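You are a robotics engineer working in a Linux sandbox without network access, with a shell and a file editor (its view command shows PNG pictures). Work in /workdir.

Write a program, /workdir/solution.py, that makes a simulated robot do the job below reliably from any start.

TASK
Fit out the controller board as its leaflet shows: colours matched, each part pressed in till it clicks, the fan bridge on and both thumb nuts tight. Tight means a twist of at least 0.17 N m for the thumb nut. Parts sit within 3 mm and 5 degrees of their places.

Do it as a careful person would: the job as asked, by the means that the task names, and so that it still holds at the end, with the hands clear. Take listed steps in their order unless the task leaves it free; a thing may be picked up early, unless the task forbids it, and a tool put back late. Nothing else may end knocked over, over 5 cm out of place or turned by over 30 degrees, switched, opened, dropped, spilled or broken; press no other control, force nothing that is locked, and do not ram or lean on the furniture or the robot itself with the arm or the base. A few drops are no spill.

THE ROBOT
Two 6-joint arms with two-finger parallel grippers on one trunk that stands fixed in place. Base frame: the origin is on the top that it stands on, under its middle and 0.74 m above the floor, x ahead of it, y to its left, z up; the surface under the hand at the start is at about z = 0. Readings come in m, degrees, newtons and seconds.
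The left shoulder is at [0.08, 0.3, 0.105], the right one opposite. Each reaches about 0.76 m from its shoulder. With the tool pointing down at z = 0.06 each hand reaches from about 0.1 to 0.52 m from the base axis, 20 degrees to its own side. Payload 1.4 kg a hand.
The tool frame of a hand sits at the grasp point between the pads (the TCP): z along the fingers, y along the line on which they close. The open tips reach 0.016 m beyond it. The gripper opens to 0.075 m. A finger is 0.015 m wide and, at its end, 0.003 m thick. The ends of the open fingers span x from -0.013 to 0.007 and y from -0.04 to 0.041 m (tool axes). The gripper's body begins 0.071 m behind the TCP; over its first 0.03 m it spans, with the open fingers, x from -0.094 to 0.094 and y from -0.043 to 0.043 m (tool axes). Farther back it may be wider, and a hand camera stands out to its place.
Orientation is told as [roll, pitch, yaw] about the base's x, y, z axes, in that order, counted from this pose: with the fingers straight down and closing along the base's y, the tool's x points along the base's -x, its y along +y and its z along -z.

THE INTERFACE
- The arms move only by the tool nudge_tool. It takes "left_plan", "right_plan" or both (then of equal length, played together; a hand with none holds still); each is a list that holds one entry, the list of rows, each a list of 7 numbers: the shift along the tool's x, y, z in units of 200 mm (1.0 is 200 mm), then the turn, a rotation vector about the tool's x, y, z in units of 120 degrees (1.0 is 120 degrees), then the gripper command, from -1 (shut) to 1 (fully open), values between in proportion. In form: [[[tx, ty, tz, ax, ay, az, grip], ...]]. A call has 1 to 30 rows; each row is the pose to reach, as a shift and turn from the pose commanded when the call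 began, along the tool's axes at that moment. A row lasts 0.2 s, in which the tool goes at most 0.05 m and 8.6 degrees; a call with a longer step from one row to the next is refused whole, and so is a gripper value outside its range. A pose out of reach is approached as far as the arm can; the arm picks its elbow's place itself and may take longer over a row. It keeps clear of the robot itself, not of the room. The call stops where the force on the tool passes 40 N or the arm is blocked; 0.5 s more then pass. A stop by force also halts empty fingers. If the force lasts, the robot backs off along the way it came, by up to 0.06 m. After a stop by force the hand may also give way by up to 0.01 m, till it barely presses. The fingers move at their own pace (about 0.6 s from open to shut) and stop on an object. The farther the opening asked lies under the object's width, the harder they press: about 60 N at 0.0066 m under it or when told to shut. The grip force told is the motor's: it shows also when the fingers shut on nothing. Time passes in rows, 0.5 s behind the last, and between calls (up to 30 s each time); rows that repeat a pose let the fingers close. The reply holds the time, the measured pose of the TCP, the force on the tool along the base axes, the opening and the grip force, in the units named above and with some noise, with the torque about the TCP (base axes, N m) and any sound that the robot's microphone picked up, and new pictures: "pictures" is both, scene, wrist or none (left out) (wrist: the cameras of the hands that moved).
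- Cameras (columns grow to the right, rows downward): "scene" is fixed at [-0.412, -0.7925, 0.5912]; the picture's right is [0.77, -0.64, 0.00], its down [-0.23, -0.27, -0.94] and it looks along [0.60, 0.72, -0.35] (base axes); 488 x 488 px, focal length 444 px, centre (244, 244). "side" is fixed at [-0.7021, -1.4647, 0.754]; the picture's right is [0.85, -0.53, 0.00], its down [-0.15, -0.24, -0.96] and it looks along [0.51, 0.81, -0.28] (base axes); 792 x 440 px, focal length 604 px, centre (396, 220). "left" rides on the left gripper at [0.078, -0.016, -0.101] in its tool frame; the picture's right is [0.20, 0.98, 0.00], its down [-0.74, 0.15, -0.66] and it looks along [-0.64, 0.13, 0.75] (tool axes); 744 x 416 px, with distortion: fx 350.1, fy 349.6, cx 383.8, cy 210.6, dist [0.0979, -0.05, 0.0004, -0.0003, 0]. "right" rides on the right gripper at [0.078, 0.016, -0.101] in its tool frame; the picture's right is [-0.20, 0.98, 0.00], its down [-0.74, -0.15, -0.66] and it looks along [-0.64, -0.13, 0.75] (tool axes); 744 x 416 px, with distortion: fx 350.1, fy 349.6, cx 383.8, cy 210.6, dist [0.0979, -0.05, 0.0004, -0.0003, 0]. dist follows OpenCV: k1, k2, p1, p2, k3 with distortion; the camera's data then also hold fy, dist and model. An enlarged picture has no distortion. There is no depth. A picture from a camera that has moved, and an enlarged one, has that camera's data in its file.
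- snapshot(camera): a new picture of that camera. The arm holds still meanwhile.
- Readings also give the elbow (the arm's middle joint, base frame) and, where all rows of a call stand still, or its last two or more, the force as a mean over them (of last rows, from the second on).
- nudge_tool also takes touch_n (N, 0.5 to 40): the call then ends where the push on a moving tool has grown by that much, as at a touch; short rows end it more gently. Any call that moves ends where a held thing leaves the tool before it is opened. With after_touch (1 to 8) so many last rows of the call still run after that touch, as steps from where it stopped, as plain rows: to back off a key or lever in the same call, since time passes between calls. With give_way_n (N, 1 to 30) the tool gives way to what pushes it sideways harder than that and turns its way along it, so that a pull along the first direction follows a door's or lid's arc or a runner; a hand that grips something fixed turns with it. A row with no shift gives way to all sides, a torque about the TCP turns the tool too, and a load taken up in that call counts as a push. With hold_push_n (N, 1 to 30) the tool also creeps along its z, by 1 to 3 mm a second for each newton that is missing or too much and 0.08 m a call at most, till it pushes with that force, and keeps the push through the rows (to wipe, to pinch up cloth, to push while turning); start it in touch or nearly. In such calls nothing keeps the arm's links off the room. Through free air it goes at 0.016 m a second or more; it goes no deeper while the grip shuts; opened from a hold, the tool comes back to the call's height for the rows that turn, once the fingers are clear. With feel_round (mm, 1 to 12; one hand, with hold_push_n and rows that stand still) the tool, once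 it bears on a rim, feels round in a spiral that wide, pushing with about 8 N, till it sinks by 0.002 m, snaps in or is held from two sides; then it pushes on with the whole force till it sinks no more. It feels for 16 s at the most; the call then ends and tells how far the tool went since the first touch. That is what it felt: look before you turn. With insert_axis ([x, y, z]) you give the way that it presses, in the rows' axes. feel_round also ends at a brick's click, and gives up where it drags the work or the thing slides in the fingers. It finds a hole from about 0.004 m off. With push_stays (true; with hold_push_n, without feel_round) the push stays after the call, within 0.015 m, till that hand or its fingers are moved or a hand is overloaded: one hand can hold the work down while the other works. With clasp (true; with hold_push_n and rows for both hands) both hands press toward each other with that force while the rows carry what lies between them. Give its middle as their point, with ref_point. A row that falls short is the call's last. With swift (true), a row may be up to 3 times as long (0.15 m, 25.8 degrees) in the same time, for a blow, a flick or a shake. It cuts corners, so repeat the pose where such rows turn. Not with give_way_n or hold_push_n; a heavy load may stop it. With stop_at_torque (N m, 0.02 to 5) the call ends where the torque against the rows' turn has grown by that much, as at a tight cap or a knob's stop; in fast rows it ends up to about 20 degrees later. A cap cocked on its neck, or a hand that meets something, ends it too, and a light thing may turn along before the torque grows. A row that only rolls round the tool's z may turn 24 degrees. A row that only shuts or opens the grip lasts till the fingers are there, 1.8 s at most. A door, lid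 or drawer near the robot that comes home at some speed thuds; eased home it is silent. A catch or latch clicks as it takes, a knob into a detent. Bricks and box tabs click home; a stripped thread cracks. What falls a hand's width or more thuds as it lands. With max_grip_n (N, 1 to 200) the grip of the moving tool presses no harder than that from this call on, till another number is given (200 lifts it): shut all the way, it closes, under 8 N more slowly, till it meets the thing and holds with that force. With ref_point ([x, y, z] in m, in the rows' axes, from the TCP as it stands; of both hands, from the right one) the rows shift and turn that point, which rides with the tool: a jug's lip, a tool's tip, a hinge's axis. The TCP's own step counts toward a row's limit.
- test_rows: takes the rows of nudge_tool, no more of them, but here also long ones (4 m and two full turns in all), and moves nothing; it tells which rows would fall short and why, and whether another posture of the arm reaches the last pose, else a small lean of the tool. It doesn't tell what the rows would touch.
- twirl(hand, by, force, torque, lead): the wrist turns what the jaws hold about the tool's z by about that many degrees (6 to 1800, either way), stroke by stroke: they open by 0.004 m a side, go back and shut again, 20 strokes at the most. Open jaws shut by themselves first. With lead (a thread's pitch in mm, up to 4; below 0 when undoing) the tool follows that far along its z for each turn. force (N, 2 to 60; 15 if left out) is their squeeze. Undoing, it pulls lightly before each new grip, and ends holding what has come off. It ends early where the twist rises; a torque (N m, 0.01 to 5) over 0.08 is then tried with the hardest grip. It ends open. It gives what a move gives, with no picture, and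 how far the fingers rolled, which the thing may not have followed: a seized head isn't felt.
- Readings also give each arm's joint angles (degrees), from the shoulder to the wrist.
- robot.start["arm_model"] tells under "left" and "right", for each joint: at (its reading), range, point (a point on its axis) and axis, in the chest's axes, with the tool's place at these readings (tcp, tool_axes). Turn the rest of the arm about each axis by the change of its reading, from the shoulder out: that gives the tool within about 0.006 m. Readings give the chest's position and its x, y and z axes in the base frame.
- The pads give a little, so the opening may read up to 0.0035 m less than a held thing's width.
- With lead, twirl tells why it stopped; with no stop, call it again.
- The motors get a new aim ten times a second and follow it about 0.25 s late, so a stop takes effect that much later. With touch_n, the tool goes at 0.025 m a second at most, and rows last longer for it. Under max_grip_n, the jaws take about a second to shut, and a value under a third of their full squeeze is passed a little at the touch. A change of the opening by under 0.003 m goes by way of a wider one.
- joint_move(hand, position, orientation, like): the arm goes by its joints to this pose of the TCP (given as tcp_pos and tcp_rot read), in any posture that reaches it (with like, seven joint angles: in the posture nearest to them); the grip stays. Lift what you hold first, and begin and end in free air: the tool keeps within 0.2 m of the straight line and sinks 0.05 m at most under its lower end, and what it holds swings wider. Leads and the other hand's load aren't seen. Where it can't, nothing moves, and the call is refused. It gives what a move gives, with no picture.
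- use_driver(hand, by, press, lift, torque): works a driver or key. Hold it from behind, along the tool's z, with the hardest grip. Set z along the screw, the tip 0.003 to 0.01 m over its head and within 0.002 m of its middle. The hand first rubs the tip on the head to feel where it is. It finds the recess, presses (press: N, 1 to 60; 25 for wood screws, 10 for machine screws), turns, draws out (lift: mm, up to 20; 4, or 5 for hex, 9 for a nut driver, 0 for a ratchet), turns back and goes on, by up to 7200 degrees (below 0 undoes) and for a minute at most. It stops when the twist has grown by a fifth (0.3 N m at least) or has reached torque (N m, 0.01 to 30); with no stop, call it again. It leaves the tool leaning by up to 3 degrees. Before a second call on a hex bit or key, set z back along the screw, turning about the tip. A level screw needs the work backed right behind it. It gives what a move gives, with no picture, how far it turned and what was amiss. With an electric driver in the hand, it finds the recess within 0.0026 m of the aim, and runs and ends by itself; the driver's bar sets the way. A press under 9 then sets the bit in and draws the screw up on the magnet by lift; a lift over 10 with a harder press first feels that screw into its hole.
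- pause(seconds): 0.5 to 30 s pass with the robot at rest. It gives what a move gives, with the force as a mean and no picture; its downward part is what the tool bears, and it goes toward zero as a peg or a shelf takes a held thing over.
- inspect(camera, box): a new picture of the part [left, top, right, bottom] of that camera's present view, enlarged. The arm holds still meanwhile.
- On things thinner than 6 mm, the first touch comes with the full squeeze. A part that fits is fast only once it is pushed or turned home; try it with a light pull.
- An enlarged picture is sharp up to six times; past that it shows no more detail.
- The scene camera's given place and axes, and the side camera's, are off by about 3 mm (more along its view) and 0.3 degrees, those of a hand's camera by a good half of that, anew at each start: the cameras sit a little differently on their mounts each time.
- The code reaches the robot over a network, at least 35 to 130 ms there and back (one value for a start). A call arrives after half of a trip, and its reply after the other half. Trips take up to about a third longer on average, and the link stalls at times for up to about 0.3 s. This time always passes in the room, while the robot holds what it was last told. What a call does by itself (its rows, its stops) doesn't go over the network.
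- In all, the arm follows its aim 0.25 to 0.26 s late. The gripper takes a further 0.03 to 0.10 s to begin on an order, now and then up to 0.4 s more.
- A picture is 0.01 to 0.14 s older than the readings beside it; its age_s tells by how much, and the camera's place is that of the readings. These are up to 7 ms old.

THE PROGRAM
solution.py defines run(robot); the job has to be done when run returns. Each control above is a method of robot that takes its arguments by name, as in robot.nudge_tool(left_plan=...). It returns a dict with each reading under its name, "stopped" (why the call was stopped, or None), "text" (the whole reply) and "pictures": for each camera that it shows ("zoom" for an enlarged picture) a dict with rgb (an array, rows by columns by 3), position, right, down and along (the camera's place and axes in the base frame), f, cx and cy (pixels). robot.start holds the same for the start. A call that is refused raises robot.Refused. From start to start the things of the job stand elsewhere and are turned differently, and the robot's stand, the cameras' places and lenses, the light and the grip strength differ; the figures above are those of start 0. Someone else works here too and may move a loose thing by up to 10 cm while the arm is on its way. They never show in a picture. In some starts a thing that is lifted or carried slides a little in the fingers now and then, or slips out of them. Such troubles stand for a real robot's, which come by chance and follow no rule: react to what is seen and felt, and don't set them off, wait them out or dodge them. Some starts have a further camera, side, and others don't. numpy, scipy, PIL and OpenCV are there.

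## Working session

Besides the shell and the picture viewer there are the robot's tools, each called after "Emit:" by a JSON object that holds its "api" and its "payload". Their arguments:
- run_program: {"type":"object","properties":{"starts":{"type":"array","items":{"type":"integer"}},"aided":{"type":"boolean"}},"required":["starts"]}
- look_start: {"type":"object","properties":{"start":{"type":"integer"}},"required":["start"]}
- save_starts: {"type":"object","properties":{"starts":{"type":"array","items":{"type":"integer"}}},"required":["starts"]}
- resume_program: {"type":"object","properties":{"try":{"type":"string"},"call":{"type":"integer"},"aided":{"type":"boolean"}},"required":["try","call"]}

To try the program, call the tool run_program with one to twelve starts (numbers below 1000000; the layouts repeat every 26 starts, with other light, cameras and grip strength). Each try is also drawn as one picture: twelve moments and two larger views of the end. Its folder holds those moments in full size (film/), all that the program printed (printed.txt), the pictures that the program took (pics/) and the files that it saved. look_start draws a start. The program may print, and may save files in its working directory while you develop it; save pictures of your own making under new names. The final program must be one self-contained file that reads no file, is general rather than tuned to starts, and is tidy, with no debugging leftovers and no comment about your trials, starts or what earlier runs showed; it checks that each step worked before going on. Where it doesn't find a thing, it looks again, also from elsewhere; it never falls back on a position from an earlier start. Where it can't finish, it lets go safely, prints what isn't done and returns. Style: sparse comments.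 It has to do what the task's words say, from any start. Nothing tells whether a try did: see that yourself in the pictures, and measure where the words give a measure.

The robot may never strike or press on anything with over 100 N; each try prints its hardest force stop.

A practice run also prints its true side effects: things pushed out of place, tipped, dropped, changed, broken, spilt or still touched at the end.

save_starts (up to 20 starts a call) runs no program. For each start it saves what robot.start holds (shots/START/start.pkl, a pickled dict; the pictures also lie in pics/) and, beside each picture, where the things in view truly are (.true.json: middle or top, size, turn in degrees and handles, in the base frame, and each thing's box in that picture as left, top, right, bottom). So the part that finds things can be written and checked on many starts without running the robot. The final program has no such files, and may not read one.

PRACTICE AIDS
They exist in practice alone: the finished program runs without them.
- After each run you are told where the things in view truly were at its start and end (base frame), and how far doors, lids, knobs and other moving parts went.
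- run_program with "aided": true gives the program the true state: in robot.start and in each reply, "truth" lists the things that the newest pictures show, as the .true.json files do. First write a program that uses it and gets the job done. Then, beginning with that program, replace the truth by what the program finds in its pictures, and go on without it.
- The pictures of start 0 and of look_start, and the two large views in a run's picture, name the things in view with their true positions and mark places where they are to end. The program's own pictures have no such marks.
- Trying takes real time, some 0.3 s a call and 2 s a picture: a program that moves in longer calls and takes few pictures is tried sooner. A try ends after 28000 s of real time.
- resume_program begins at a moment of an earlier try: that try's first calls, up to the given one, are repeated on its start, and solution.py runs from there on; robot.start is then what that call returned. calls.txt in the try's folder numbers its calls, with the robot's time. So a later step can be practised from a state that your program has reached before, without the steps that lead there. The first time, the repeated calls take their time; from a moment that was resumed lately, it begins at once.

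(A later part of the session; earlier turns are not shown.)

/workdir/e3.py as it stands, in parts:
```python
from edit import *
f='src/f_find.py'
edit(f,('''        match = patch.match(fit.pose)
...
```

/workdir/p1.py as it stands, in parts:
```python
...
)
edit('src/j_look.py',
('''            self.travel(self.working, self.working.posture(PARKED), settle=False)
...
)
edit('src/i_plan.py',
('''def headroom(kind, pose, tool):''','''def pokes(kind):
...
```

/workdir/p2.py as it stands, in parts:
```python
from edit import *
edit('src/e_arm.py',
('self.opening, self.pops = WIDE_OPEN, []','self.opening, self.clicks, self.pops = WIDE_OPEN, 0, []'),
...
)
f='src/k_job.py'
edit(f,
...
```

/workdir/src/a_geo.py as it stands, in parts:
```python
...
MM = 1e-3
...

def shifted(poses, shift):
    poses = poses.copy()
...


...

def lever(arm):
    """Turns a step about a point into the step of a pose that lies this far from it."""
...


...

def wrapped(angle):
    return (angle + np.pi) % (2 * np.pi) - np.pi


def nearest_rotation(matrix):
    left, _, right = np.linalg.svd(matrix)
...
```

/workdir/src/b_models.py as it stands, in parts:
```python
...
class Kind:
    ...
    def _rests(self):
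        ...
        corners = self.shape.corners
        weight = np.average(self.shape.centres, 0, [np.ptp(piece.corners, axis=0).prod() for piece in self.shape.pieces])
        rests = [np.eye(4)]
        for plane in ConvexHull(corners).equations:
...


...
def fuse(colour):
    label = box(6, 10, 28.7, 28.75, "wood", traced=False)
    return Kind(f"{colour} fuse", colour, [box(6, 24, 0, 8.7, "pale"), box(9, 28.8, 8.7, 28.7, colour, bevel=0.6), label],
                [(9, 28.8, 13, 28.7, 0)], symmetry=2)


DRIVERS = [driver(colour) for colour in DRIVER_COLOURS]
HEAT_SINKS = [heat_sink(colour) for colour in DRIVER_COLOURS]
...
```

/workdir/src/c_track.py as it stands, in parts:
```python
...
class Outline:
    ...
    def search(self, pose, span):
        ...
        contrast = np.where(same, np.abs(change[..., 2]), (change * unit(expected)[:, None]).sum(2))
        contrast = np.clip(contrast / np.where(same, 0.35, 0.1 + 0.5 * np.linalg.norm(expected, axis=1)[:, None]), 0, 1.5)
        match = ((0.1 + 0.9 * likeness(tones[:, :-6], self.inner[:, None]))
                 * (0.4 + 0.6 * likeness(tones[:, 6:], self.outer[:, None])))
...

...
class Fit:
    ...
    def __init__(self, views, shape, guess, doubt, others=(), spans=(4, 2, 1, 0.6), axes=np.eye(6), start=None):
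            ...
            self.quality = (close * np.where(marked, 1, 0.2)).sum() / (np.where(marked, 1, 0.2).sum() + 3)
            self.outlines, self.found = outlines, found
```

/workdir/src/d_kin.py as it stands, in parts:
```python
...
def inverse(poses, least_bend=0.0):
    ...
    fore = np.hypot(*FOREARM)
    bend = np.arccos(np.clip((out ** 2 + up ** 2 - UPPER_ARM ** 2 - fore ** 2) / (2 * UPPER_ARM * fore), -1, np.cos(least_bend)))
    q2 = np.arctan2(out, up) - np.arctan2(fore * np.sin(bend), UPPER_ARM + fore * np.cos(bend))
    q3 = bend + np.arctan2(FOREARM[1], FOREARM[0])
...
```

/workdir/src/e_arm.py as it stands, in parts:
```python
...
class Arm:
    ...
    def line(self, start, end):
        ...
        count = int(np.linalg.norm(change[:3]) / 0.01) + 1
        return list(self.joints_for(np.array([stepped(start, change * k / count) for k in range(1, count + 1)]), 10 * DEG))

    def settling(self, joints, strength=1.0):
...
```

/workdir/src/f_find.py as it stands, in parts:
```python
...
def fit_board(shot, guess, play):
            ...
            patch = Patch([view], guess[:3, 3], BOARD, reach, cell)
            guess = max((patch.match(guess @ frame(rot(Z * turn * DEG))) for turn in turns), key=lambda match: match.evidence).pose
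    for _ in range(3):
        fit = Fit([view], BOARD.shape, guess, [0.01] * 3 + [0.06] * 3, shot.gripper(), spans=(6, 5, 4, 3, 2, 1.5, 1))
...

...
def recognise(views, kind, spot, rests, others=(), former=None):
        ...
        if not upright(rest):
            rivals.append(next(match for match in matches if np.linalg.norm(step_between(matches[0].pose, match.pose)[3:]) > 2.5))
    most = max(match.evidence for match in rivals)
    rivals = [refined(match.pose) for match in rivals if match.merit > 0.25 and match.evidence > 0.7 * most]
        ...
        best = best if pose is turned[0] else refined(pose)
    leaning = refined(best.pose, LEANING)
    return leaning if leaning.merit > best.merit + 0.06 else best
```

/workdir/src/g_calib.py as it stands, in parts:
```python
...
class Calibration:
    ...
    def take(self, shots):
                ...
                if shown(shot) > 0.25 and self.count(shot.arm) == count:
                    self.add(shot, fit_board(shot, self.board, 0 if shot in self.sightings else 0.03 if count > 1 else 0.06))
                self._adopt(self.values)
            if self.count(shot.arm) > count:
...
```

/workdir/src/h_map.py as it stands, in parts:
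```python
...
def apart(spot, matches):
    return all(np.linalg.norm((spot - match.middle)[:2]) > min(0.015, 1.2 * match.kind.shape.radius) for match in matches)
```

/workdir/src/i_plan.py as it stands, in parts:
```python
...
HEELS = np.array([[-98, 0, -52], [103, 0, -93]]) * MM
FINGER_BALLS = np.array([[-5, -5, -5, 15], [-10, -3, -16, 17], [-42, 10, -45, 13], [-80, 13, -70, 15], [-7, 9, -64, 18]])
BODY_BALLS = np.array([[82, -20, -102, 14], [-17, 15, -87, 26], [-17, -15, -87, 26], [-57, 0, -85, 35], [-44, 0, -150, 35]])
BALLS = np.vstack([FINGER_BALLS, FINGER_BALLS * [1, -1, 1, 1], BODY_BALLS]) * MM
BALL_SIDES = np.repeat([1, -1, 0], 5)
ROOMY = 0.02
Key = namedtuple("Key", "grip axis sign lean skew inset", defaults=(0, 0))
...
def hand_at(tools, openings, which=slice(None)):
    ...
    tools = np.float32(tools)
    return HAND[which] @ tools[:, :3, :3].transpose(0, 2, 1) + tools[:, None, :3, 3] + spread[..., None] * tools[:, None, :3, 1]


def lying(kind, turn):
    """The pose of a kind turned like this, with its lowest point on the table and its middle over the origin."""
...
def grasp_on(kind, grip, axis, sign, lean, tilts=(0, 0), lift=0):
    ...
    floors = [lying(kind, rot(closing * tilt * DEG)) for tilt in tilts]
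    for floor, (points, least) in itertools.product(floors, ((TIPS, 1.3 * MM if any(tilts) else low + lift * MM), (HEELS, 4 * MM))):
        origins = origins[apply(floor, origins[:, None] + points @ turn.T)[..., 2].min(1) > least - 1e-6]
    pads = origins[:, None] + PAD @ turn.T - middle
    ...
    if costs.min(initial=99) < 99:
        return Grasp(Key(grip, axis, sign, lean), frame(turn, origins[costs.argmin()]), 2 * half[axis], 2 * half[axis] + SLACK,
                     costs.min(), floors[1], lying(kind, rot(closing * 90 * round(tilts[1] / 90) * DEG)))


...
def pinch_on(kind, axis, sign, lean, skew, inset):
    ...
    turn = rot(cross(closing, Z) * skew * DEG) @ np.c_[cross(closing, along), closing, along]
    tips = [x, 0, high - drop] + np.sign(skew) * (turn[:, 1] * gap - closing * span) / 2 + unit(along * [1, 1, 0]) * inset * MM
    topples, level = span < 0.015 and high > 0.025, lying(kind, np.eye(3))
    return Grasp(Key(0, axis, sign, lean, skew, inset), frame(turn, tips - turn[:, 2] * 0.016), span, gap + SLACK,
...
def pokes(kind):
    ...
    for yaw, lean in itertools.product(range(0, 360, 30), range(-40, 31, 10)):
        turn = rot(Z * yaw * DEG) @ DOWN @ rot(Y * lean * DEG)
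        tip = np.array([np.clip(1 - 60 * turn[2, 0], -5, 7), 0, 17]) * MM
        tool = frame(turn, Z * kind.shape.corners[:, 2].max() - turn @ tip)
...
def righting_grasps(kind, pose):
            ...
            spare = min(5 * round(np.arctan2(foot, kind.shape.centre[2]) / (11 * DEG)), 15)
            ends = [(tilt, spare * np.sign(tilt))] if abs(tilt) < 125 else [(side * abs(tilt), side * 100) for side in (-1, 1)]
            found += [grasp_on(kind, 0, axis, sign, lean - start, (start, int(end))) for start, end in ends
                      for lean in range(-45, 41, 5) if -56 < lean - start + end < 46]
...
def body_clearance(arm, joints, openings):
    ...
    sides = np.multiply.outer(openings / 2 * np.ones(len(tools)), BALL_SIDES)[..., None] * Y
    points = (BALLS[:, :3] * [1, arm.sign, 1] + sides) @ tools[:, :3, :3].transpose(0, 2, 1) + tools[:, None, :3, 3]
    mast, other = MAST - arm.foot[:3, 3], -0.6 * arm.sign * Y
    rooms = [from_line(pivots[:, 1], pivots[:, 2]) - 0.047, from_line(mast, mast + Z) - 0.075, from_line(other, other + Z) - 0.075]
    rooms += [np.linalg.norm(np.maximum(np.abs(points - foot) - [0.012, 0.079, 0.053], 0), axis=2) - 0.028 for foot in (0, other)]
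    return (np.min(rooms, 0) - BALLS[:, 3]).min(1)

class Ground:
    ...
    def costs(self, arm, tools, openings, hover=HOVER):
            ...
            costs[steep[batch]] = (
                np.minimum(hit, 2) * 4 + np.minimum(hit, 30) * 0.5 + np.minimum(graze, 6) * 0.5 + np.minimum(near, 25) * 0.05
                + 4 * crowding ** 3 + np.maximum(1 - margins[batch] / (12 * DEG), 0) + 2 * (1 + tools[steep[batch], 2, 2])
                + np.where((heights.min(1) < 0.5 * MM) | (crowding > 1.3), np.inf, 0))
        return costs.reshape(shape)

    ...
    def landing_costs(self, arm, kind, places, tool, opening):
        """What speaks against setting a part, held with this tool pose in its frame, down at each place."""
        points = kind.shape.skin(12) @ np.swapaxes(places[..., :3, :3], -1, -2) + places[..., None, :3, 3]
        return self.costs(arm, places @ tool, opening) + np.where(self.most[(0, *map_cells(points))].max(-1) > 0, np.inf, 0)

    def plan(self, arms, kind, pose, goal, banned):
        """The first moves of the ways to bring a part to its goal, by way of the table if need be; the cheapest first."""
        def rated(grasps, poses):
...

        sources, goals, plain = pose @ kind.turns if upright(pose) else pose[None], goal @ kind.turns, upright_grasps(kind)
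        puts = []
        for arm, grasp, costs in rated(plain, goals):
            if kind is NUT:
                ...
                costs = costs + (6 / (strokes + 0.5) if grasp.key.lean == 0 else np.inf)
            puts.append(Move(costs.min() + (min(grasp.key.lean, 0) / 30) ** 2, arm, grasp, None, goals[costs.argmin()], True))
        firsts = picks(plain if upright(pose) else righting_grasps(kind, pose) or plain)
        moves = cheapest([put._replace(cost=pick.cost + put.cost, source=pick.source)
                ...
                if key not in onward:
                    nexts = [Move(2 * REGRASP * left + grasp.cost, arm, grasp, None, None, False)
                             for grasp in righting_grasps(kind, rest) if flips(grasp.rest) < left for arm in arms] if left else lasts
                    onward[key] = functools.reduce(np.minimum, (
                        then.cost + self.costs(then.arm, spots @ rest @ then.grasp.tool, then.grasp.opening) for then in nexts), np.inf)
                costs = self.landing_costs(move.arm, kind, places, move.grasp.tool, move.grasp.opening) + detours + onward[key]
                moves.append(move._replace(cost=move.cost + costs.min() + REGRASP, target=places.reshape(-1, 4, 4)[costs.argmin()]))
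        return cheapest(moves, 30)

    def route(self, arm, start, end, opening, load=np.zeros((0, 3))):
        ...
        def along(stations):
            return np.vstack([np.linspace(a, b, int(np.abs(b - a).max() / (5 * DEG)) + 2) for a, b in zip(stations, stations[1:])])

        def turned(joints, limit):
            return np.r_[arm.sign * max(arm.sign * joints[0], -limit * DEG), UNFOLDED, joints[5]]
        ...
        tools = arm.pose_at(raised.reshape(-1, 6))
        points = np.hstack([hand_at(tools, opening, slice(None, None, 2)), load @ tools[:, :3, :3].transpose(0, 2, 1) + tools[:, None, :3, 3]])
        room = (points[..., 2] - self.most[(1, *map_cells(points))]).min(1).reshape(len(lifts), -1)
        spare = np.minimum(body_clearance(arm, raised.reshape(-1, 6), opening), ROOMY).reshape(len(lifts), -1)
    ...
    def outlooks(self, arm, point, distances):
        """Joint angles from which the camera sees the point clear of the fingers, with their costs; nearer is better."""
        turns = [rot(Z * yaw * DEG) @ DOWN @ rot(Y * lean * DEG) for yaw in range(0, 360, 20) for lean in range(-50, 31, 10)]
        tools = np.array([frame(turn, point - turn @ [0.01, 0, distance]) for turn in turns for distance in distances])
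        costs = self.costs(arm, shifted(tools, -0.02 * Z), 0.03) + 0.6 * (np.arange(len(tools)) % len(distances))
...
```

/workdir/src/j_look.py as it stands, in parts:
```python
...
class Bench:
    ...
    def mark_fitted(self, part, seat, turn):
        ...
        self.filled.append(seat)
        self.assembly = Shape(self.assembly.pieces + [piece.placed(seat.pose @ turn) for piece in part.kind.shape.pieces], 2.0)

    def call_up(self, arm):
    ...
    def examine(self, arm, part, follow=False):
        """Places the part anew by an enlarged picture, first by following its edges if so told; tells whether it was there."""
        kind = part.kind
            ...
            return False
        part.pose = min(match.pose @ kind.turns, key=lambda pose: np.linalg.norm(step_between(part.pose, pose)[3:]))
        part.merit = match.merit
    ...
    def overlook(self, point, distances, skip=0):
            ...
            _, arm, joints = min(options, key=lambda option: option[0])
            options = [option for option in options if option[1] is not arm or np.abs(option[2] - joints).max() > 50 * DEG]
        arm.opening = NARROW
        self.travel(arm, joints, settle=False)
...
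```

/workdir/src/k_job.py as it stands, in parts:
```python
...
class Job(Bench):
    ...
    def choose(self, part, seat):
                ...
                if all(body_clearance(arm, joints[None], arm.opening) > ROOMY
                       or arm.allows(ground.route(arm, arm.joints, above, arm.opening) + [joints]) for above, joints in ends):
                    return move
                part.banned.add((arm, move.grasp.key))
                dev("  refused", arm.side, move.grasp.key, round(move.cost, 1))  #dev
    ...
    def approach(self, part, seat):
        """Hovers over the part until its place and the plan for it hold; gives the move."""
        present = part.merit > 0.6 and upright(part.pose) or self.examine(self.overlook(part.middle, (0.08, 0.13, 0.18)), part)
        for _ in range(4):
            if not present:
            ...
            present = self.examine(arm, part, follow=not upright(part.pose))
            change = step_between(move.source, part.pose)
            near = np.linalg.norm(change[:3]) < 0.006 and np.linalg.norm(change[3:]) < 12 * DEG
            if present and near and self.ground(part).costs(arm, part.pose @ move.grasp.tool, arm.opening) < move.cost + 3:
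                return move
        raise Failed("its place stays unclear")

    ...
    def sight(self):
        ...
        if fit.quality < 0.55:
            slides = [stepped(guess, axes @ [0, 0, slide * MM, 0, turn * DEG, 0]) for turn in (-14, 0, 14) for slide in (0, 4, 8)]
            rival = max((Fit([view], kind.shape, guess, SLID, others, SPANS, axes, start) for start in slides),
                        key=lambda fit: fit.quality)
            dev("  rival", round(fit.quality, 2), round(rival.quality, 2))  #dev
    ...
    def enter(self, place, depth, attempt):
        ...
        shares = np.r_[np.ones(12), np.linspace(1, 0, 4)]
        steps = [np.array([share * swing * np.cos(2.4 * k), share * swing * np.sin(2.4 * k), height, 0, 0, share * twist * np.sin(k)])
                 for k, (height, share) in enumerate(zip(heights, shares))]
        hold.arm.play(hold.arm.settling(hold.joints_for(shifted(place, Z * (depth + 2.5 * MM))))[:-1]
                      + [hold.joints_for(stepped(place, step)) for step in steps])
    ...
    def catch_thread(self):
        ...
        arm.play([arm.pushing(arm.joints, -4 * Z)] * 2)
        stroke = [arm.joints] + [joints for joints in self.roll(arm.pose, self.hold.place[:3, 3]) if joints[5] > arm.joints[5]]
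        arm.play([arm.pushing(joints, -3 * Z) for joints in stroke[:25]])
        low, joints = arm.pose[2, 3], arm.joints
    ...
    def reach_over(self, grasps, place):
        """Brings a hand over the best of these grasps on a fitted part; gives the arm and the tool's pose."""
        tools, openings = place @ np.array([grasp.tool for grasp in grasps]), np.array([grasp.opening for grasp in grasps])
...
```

```bash
cd /workdir && cat > tidy1.py <<'EOF'
from edit import edit
edit('src/a_geo.py', ('''def wrapped(angle):
    return (angle + np.pi) % (2 * np.pi) - np.pi


''',''))
edit('src/b_models.py',
('''        weight = np.average(self.shape.centres, 0, [np.ptp(piece.corners, axis=0).prod() for piece in self.shape.pieces])
''','''        volumes = [np.ptp(piece.corners, axis=0).prod() for piece in self.shape.pieces]
        weight = np.average(self.shape.centres, 0, volumes)
'''),
('''    label = box(6, 10, 28.7, 28.75, "wood", traced=False)
    return Kind(f"{colour} fuse", colour, [box(6, 24, 0, 8.7, "pale"), box(9, 28.8, 8.7, 28.7, colour, bevel=0.6), label],
                [(9, 28.8, 13, 28.7, 0)], symmetry=2)
''','''    return Kind(f"{colour} fuse", colour, [
        box(6, 24, 0, 8.7, "pale"), box(9, 28.8, 8.7, 28.7, colour, bevel=0.6),
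        box(6, 10, 28.7, 28.75, "wood", traced=False),
    ], [(9, 28.8, 13, 28.7, 0)], symmetry=2)
'''))
edit('src/c_track.py',
('''        contrast = np.clip(contrast / np.where(same, 0.35, 0.1 + 0.5 * np.linalg.norm(expected, axis=1)[:, None]), 0, 1.5)
''','''        usual = np.where(same, 0.35, 0.1 + 0.5 * np.linalg.norm(expected, axis=1)[:, None])
        contrast = np.clip(contrast / usual, 0, 1.5)
'''),
('''            self.outlines, self.found = outlines, found
''','''            self.outlines, self.found = outlines, found  #dev
'''))
edit('src/d_kin.py',
('''    bend = np.arccos(np.clip((out ** 2 + up ** 2 - UPPER_ARM ** 2 - fore ** 2) / (2 * UPPER_ARM * fore), -1, np.cos(least_bend)))
''','''    cosine = (out ** 2 + up ** 2 - UPPER_ARM ** 2 - fore ** 2) / (2 * UPPER_ARM * fore)
    bend = np.arccos(np.clip(cosine, -1, np.cos(least_bend)))
'''))
edit('src/e_arm.py',
('''        return list(self.joints_for(np.array([stepped(start, change * k / count) for k in range(1, count + 1)]), 10 * DEG))
''','''        poses = np.array([stepped(start, change * k / count) for k in range(1, count + 1)])
        return list(self.joints_for(poses, 10 * DEG))
'''))
edit('src/f_find.py',
('''            guess = max((patch.match(guess @ frame(rot(Z * turn * DEG))) for turn in turns), key=lambda match: match.evidence).pose
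''','''            matches = [patch.match(guess @ frame(rot(Z * turn * DEG))) for turn in turns]
            guess = max(matches, key=lambda match: match.evidence).pose
'''),
('''            rivals.append(next(match for match in matches if np.linalg.norm(step_between(matches[0].pose, match.pose)[3:]) > 2.5))
''','''            rivals.append(next(match for match in matches if angle_between(matches[0].pose, match.pose) > 2.5))
'''))
edit('src/a_geo.py', ('''def lever(arm):''','''def angle_between(start, end):
    return np.linalg.norm(step_between(start, end)[3:])


def lever(arm):'''))
edit('src/g_calib.py',
('''                    self.add(shot, fit_board(shot, self.board, 0 if shot in self.sightings else 0.03 if count > 1 else 0.06))
''','''                    play = 0 if shot in self.sightings else 0.03 if count > 1 else 0.06
                    self.add(shot, fit_board(shot, self.board, play))
'''))
edit('src/h_map.py',
('''    return all(np.linalg.norm((spot - match.middle)[:2]) > min(0.015, 1.2 * match.kind.shape.radius) for match in matches)
''','''    return all(np.linalg.norm((spot - match.middle)[:2]) > min(0.015, 1.2 * match.kind.shape.radius)
               for match in matches)
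'''))
edit('src/i_plan.py',
('''FINGER_BALLS = np.array([[-5, -5, -5, 15], [-10, -3, -16, 17], [-42, 10, -45, 13], [-80, 13, -70, 15], [-7, 9, -64, 18]])
BODY_BALLS = np.array([[82, -20, -102, 14], [-17, 15, -87, 26], [-17, -15, -87, 26], [-57, 0, -85, 35], [-44, 0, -150, 35]])
''','''FINGER_BALLS = np.array([
    [-5, -5, -5, 15], [-10, -3, -16, 17], [-42, 10, -45, 13], [-80, 13, -70, 15], [-7, 9, -64, 18]])
BODY_BALLS = np.array([
    [82, -20, -102, 14], [-17, 15, -87, 26], [-17, -15, -87, 26], [-57, 0, -85, 35], [-44, 0, -150, 35]])
'''),
('''    return HAND[which] @ tools[:, :3, :3].transpose(0, 2, 1) + tools[:, None, :3, 3] + spread[..., None] * tools[:, None, :3, 1]
''','''    return apply_each(tools, HAND[which]) + spread[..., None] * tools[:, None, :3, 1]
'''),
('''    for floor, (points, least) in itertools.product(floors, ((TIPS, 1.3 * MM if any(tilts) else low + lift * MM), (HEELS, 4 * MM))):
''','''    limits = (TIPS, 1.3 * MM if any(tilts) else low + lift * MM), (HEELS, 4 * MM)
    for floor, (points, least) in itertools.product(floors, limits):
'''),
('''        return Grasp(Key(grip, axis, sign, lean), frame(turn, origins[costs.argmin()]), 2 * half[axis], 2 * half[axis] + SLACK,
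                     costs.min(), floors[1], lying(kind, rot(closing * 90 * round(tilts[1] / 90) * DEG)))
''','''        span, rest = 2 * half[axis], lying(kind, rot(closing * 90 * round(tilts[1] / 90) * DEG))
        return Grasp(Key(grip, axis, sign, lean), frame(turn, origins[costs.argmin()]), span, span + SLACK,
                     costs.min(), floors[1], rest)
'''),
('''    tips = [x, 0, high - drop] + np.sign(skew) * (turn[:, 1] * gap - closing * span) / 2 + unit(along * [1, 1, 0]) * inset * MM
''','''    aside = np.sign(skew) * (turn[:, 1] * gap - closing * span) / 2
    tips = [x, 0, high - drop] + aside + unit(along * [1, 1, 0]) * inset * MM
'''),
('''            ends = [(tilt, spare * np.sign(tilt))] if abs(tilt) < 125 else [(side * abs(tilt), side * 100) for side in (-1, 1)]
''','''            ends = [(tilt, spare * np.sign(tilt))] if abs(tilt) < 125 else [(-abs(tilt), -100), (abs(tilt), 100)]
'''),
('''    points = (BALLS[:, :3] * [1, arm.sign, 1] + sides) @ tools[:, :3, :3].transpose(0, 2, 1) + tools[:, None, :3, 3]
''','''    points = apply_each(tools, BALLS[:, :3] * [1, arm.sign, 1] + sides)
'''),
('''    rooms = [from_line(pivots[:, 1], pivots[:, 2]) - 0.047, from_line(mast, mast + Z) - 0.075, from_line(other, other + Z) - 0.075]
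    rooms += [np.linalg.norm(np.maximum(np.abs(points - foot) - [0.012, 0.079, 0.053], 0), axis=2) - 0.028 for foot in (0, other)]
''','''    rooms = [from_line(pivots[:, 1], pivots[:, 2]) - 0.047]
    rooms += [from_line(column, column + Z) - 0.075 for column in (mast, other)]
    rooms += [np.linalg.norm(np.maximum(np.abs(points - foot) - [0.012, 0.079, 0.053], 0), axis=2) - 0.028
              for foot in (0, other)]
'''),
('''                np.minimum(hit, 2) * 4 + np.minimum(hit, 30) * 0.5 + np.minimum(graze, 6) * 0.5 + np.minimum(near, 25) * 0.05
                + 4 * crowding ** 3 + np.maximum(1 - margins[batch] / (12 * DEG), 0) + 2 * (1 + tools[steep[batch], 2, 2])
                + np.where(''','''                np.minimum(hit, 2) * 4 + np.minimum(hit, 30) * 0.5
                + np.minimum(graze, 6) * 0.5 + np.minimum(near, 25) * 0.05 + 4 * crowding ** 3
                + np.maximum(1 - margins[batch] / (12 * DEG), 0) + 2 * (1 + tools[steep[batch], 2, 2])
                + np.where('''),
('''        points = kind.shape.skin(12) @ np.swapaxes(places[..., :3, :3], -1, -2) + places[..., None, :3, 3]
        return self.costs(arm, places @ tool, opening) + np.where(self.most[(0, *map_cells(points))].max(-1) > 0, np.inf, 0)
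''','''        taken = self.most[(0, *map_cells(apply_each(places, kind.shape.skin(12))))].max(-1) > 0
        return self.costs(arm, places @ tool, opening) + np.where(taken, np.inf, 0)
'''),
('''"""The first moves of the ways to bring a part to its goal, by way of the table if need be; the cheapest first."""''',
 '''"""The first moves of the ways to bring a part to its goal, by the table if need be; the cheapest first."""'''),
('''        sources, goals, plain = pose @ kind.turns if upright(pose) else pose[None], goal @ kind.turns, upright_grasps(kind)
        puts = []
''','''        sources, goals = pose @ kind.turns if upright(pose) else pose[None], goal @ kind.turns
        plain, puts = upright_grasps(kind), []
'''),
('''            puts.append(Move(costs.min() + (min(grasp.key.lean, 0) / 30) ** 2, arm, grasp, None, goals[costs.argmin()], True))
''','''            cost = costs.min() + (min(grasp.key.lean, 0) / 30) ** 2
            puts.append(Move(cost, arm, grasp, None, goals[costs.argmin()], True))
'''),
('''                    nexts = [Move(2 * REGRASP * left + grasp.cost, arm, grasp, None, None, False)
                             for grasp in righting_grasps(kind, rest) if flips(grasp.rest) < left for arm in arms] if left else lasts
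                    onward[key] = functools.reduce(np.minimum, (
                        then.cost + self.costs(then.arm, spots @ rest @ then.grasp.tool, then.grasp.opening) for then in nexts), np.inf)
                costs = self.landing_costs(move.arm, kind, places, move.grasp.tool, move.grasp.opening) + detours + onward[key]
                moves.append(move._replace(cost=move.cost + costs.min() + REGRASP, target=places.reshape(-1, 4, 4)[costs.argmin()]))
''','''                    nexts = lasts if not left else [
                        Move(2 * REGRASP * left + grasp.cost, arm, grasp, None, None, False)
                        for grasp in righting_grasps(kind, rest) if flips(grasp.rest) < left for arm in arms]
                    onward[key] = functools.reduce(np.minimum, (
                        then.cost + self.costs(then.arm, spots @ rest @ then.grasp.tool, then.grasp.opening)
                        for then in nexts), np.inf)
                costs = self.landing_costs(move.arm, kind, places, move.grasp.tool, move.grasp.opening)
                costs = costs + detours + onward[key]
                target = places.reshape(-1, 4, 4)[costs.argmin()]
                moves.append(move._replace(cost=move.cost + costs.min() + REGRASP, target=target))
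'''),
('''            return np.vstack([np.linspace(a, b, int(np.abs(b - a).max() / (5 * DEG)) + 2) for a, b in zip(stations, stations[1:])])
''','''            return np.vstack([np.linspace(a, b, int(np.abs(b - a).max() / (5 * DEG)) + 2)
                              for a, b in zip(stations, stations[1:])])
'''),
('''        points = np.hstack([hand_at(tools, opening, slice(None, None, 2)), load @ tools[:, :3, :3].transpose(0, 2, 1) + tools[:, None, :3, 3]])
''','''        points = np.hstack([hand_at(tools, opening, slice(None, None, 2)), apply_each(tools, load)])
'''),
('''        """Joint angles from which the camera sees the point clear of the fingers, with their costs; nearer is better."""
        turns = [rot(Z * yaw * DEG) @ DOWN @ rot(Y * lean * DEG) for yaw in range(0, 360, 20) for lean in range(-50, 31, 10)]
''','''        """Joint angles from which the camera sees the point past the fingers, and their costs; nearer is better."""
        turns = [leaning(yaw, lean) for yaw in range(0, 360, 20) for lean in range(-50, 31, 10)]
'''),
('''        turn = rot(Z * yaw * DEG) @ DOWN @ rot(Y * lean * DEG)
''','''        turn = leaning(yaw, lean)
'''),
('''def lying(kind, turn):''','''def leaning(yaw, lean):
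    """The axes of a tool that points down but for a lean, both angles in degrees."""
    return rot(Z * yaw * DEG) @ DOWN @ rot(Y * lean * DEG)


def lying(kind, turn):'''))
edit('src/f_find.py',('''    leaning = refined(best.pose, LEANING)
    return leaning if leaning.merit > best.merit + 0.06 else best''','''    askew = refined(best.pose, LEANING)
    return askew if askew.merit > best.merit + 0.06 else best'''))
edit('src/a_geo.py', ('''def shifted(poses, shift):''','''def apply_each(poses, points):
    return points @ np.swapaxes(poses[..., :3, :3], -1, -2) + poses[..., None, :3, 3]


def shifted(poses, shift):'''))
edit('src/j_look.py',
('''        self.assembly = Shape(self.assembly.pieces + [piece.placed(seat.pose @ turn) for piece in part.kind.shape.pieces], 2.0)
''','''        pieces = [piece.placed(seat.pose @ turn) for piece in part.kind.shape.pieces]
        self.assembly = Shape(self.assembly.pieces + pieces, 2.0)
'''),
('''"""Places the part anew by an enlarged picture, first by following its edges if so told; tells whether it was there."""''',
 '''"""Places the part anew by an enlarged picture, following its edges if so told; tells whether it was there."""'''),
('''key=lambda pose: np.linalg.norm(step_between(part.pose, pose)[3:]))''','''key=lambda pose: angle_between(part.pose, pose))'''),
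('''            options = [option for option in options if option[1] is not arm or np.abs(option[2] - joints).max() > 50 * DEG]
''','''            options = [(cost, other, posture) for cost, other, posture in options
                       if other is not arm or np.abs(posture - joints).max() > 50 * DEG]
'''))
edit('src/k_job.py',
('''                       or arm.allows(ground.route(arm, arm.joints, above, arm.opening) + [joints]) for above, joints in ends):
''','''                       or arm.allows(ground.route(arm, arm.joints, above, arm.opening) + [joints])
                       for above, joints in ends):
'''),
('''        present = part.merit > 0.6 and upright(part.pose) or self.examine(self.overlook(part.middle, (0.08, 0.13, 0.18)), part)
''','''        sure = part.merit > 0.6 and upright(part.pose)
        present = sure or self.examine(self.overlook(part.middle, (0.08, 0.13, 0.18)), part)
'''),
('''            change = step_between(move.source, part.pose)
            near = np.linalg.norm(change[:3]) < 0.006 and np.linalg.norm(change[3:]) < 12 * DEG
            if present and near and self.ground(part).costs(arm, part.pose @ move.grasp.tool, arm.opening) < move.cost + 3:
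                return move
''','''            change = step_between(move.source, part.pose)
            near = present and np.linalg.norm(change[:3]) < 0.006 and np.linalg.norm(change[3:]) < 12 * DEG
            if near and self.ground(part).costs(arm, part.pose @ move.grasp.tool, arm.opening) < move.cost + 3:
                return move
'''),
('''            slides = [stepped(guess, axes @ [0, 0, slide * MM, 0, turn * DEG, 0]) for turn in (-14, 0, 14) for slide in (0, 4, 8)]
''','''            slides = [stepped(guess, axes @ [0, 0, slide * MM, 0, turn * DEG, 0])
                      for turn in (-14, 0, 14) for slide in (0, 4, 8)]
'''),
('''        steps = [np.array([share * swing * np.cos(2.4 * k), share * swing * np.sin(2.4 * k), height, 0, 0, share * twist * np.sin(k)])
                 for k, (height, share) in enumerate(zip(heights, shares))]
''','''        steps = [share * np.array([swing * np.cos(2.4 * k), swing * np.sin(2.4 * k), 0, 0, 0, twist * np.sin(k)])
                 + [0, 0, height, 0, 0, 0] for k, (height, share) in enumerate(zip(heights, shares))]
'''),
('''        stroke = [arm.joints] + [joints for joints in self.roll(arm.pose, self.hold.place[:3, 3]) if joints[5] > arm.joints[5]]
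''','''        roll = self.roll(arm.pose, self.hold.place[:3, 3])
        stroke = [arm.joints] + [joints for joints in roll if joints[5] > arm.joints[5]]
'''),
('''        tools, openings = place @ np.array([grasp.tool for grasp in grasps]), np.array([grasp.opening for grasp in grasps])
        ground, options = self.ground(), []
''','''        tools = place @ np.array([grasp.tool for grasp in grasps])
        openings = np.array([grasp.opening for grasp in grasps])
        ground, options = self.ground(), []
'''))
EOF
python tidy1.py && python build.py final && python lint.py; awk 'length>120 && !/#dev$/ {print FILENAME":"FNR":"$0}' src/*.py; python -c "
import time; t=time.time()
import solution; print(time.time()-t)"; grep -n "leaning\b" src/*.py dev.py; cat dev.py | head -120
```

```text
2067 lines
once ['numpy']
attr never read set()
dev []
0 long lines 0
1.6080567836761475
src/i_plan.py:45:def leaning(yaw, lean):
src/i_plan.py:117:        turn = leaning(yaw, lean)
src/i_plan.py:301:        turns = [leaning(yaw, lean) for yaw in range(0, 360, 20) for lean in range(-50, 31, 10)]
import sys,pickle,time,os
sys.path.insert(0,'/workdir')
from dv import draw
from devlib import Recorder
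LOG=None; ROBOT=[None]; NP=[0]; T0=time.time()
def dev(*a):
    global LOG
    if LOG is None: LOG=open('log.txt','w')
    np.set_printoptions(precision=1,suppress=True,linewidth=200)
    r=ROBOT[0]; print(f'[{r.n} {r.t:.0f}s {time.time()-T0:.0f}]' if r else '',*[np.round(x,4) if isinstance(x,float) else tuple(x) if isinstance(x,Key) else x for x in a],file=LOG,flush=True)
def dev_show(view,fits,tag):
    NP[0]+=1; cv2.imwrite(f'fit{NP[0]:03d}_{tag}.jpg',draw(view,fits,1.3)); return NP[0]
def dev_calibration(job):
    C=job.calibration
    e=np.array([step_between(C.board,sh.camera()@r)/POSE_UNITS for sh,(r,w) in C.sightings.items()])
    dev('calib',[C.count(a) for a in job.arms],'rms',np.sqrt((e**2).mean(0)).round(2).tolist(),'stand',(C.values*C.doubt)[3:6]/[MM,DEG,DEG],[a.offsets/DEG for a in job.arms],[a.hand[:3,3]/MM for a in job.arms],[a.mount_error/MM for a in job.arms],C.board[:2,3].round(4).tolist(),round(yaw_of(C.board)/DEG,1))
def dev_examine(shot,part,match,others):
    v=shot.view(); pic=dict(shot.picture); pic['rgb']=cv2.imencode('.png',pic['rgb'])[1]
    pickle.dump(dict(i=NP[0]+1,n=ROBOT[0].n,kind=part.kind.name,former=part.pose,found=match and match.pose,board=others[3][1],fitted=FITTED[:],picture=pic,camera=shot.camera(),tool=shot.tool(),gains=shot.arm.gains,gap=shot.gap,width=shot.gap,side=shot.arm.side),open('examines.pkl','ab'))
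    if not match: return dev('examine',dev_show(v,[],'ex'),part.kind.name,None)
    F=Fit([v],part.kind.shape,match.pose,[1e-5]*6,others,spans=(.7,))
    P=min(match.pose@part.kind.turns,key=lambda pose:np.linalg.norm(step_between(part.pose,pose)[3:]))
    dev('examine',dev_show(v,[F],'ex'),part.kind.name,round(float(match.merit),2),round(F.quality,2),step_between(part.pose,P)/POSE_UNITS)
def dev_sight(job,shot,view,tool,held,fit,host):
    h=job.hold; pic=dict(shot.picture); pic['rgb']=cv2.imencode('.png',pic['rgb'])[1]
    pickle.dump(dict(i=NP[0]+1,n=ROBOT[0].n,kind=h.part.kind.name,held=held,fit=inv(tool)@fit.pose,host=host.pose,width=h.width,board=job.board,fitted=FITTED[:],picture=pic,camera=shot.camera(),tool=tool,gains=shot.arm.gains,gap=shot.gap,side=shot.arm.side),open('sights.pkl','ab'))
    dev('sight',dev_show(view,[fit,host],'si'),round(fit.quality,2),fit.count,round(host.quality,2),host.count,'inhand',step_between(held,inv(tool)@fit.pose)/POSE_UNITS,'host',step_between(job.board,host.pose)/POSE_UNITS)
def dev_seated(job,seat,turn):
    hold=job.hold; arm=hold.arm
    if seat.kind in (BRIDGE,NUT): return
    held=hold.pose; arm.play([arm.pushing(arm.joints,-2*Z)]*2)
    b=job.sight(); true=inv(arm.pose)@b@seat.pose@turn
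    dev('SEATED',seat.kind.name,arm.side,round(hold.width*1e3),'true-held(tool)',step_between(held,true)/POSE_UNITS,'true-now',step_between(hold.pose,true)/POSE_UNITS)
def checkpoint(job,i):
    C=job.calibration; name=lambda a:a.side
    d=dict(i=i,n=ROBOT[0].n,clutter=np.float16(job.clutter),working=job.working and job.working.side,first=C.first,values=C.values,
        parts=[(p.kind.name,p.pose,p.merit,False) for p in job.parts],fitted=FITTED[:],
        arms=[dict(gains=a.gains,mount_error=a.mount_error,opening=a.opening,aim=a.aim,adrift=a.adrift,reply={k:v for k,v in a.reply.items() if k!='pictures'},shot=(dict(a.first_shot.picture),a.first_shot.mount)) for a in job.arms])
    for a in d['arms']: a['shot'][0]['rgb']=None
    pickle.dump(d,open(f'ck{i:02d}.pkl','wb')); dev('CHECKPOINT',i,'call',ROBOT[0].n)
FITTED=[]
_mark=Job.mark_fitted
SEATS=PART_SEATS+TOP_SEATS
def _mark2(s,part,seat,turn): FITTED.append((part.kind.name,seat.pose@turn)); _mark(s,part,seat,turn)
Job.mark_fitted=_mark2
def restore(robot,f):
    d=pickle.load(open(f,'rb')); K={k.name:k for k in KINDS}; robot.n=d['n']
    pics={}
    for side,a in zip(('left','right'),d['arms']): pics[side]=dict(a['shot'][0],rgb=np.zeros((416,744,3),np.uint8))
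    robot.start=dict(d['arms'][0]['reply'],pictures=pics); job=Job(robot)
    for arm,a in zip(job.arms,d['arms']):
        arm.read(a['reply']); arm.gains,arm.mount_error,arm.opening,arm.aim=a['gains'],a['mount_error'],a['opening'],a['aim']; arm.first_shot.mount=a['shot'][1]; arm.adrift=a.get('adrift',False)
        if d['working']==arm.side: job.working=arm
    job.calibration=C=Calibration(job.arms,d['first']); C.values=d['values']; C._adopt(C.values); job.clutter=np.float32(d['clutter'])
    job.parts=[Part(Match(K[n],P,None,0,m)) for n,P,m,f in d['parts'] if not f]; job.filled=[s for s in SEATS if any(np.allclose(P[:3,3],s.pose[:3,3]) for n,P in d['fitted'])]
    FITTED[:]=d['fitted']
    job.assembly=Shape(BOARD.shape.pieces+[piece.placed(P) for n,P in FITTED for piece in K[n].shape.pieces],2.0)
    return job,d['i']
RESUME=None; ONLY=None
dev_checkpoint=checkpoint; whole_run=run
def run(robot):
    ROBOT[0]=robot=Recorder(robot); seats=SEATS
    if ONLY is None and not RESUME:
        whole_run(robot); return dev('END',len(FITTED),'fitted',__import__('resource').getrusage(0).ru_maxrss//1024,'MB',round(time.process_time()),'cpu s')
    if RESUME: job,i0=restore(robot,'/workdir/runs/'+RESUME)
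    else: job=Job(robot); job.prepare(); i0=0
    for i in (range(i0,len(seats)) if ONLY is None else ONLY):
        checkpoint(job,i)
        why=job.fill(seats[i]); job.secure()
        if why: print('Not done:',seats[i].kind.name,why); dev('NOT FITTED',why)
    checkpoint(job,(ONLY[-1] if ONLY else len(seats)-1)+1)
    job.park(); dev('END',__import__('resource').getrusage(0).ru_maxrss//1024,'MB',round(time.process_time()),'cpu s')
```

```bash
cd /workdir; cp -r src old/src_1145; ls runs | tail -8; ls runs/038_start92 | grep -v "^fit\|^ck" ; head -c 1500 runs/038_start92/calls.txt; grep -c snap runs/038_start92/calls.txt
```

```text
036_start54
037_start47
038_start47
038_start48
038_start51
038_start84
038_start87
038_start92
calls.txt
examines.pkl
film
film.png
log.txt
pics
printed.txt
replies.pkl
sights.pkl
solution.py
1 0.8 s joint_move
2 2.4 s nudge_tool
3 3.2 s joint_move
4 4.8 s nudge_tool
5 7.9 s nudge_tool
6 7.9 s snapshot
7 9.8 s nudge_tool
8 9.8 s snapshot
9 11.6 s nudge_tool
10 11.7 s snapshot
11 13.3 s nudge_tool
12 13.4 s snapshot
13 17.2 s nudge_tool
14 21.1 s nudge_tool
15 22.1 s nudge_tool
16 22.2 s snapshot
17 23.8 s nudge_tool
18 23.9 s snapshot
19 25.5 s nudge_tool
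20 25.6 s snapshot
21 27.1 s nudge_tool
22 27.2 s snapshot
23 30.9 s nudge_tool
24 31.7 s nudge_tool
25 34.7 s nudge_tool
26 35.8 s nudge_tool
27 35.8 s snapshot
28 37.6 s nudge_tool
29 37.7 s snapshot
30 39.5 s nudge_tool
31 39.6 s snapshot
32 41.2 s nudge_tool
33 41.3 s snapshot
34 45.3 s nudge_tool
35 49.2 s nudge_tool
36 50.2 s nudge_tool
37 50.2 s snapshot
38 51.8 s nudge_tool
39 51.9 s snapshot
40 53.5 s nudge_tool
41 53.6 s snapshot
42 55.2 s nudge_tool
43 55.3 s snapshot
44 58.9 s nudge_tool
45 59.7 s nudge_tool
46 60.9 s joint_move
47 62.3 s nudge_tool
48 62.4 s inspect
49 63.6 s joint_move
50 65.0 s nudge_tool
51 65.1 s inspect
52 84.7 s nudge_tool
53 86.4 s nudge_tool
54 86.5 s snapshot
55 89.6 s nudge_tool
56 91.0 s nudge_tool
57 91.1 s snapshot
58 94.2 s nudge_tool
59 95.6 s nudge_tool
60 95.6 s snapshot
61 98.7 s nudge_tool
62 100.1 s nudge_tool
63 100.2 s snapshot
64 103.3 s nudge_tool
65 104.7 s nudge_tool
66 104.7 s snapshot
67 110.7 s nudge_tool
68 114.9 s nudge_tool
69 119.8 s nudge_tool
70 123.2 s nudge_tool
71 123.3 s snapshot
72 125.8 s nudge_tool
73 125.8 s snapshot
74 128.6 s nudge_tool
7530
```

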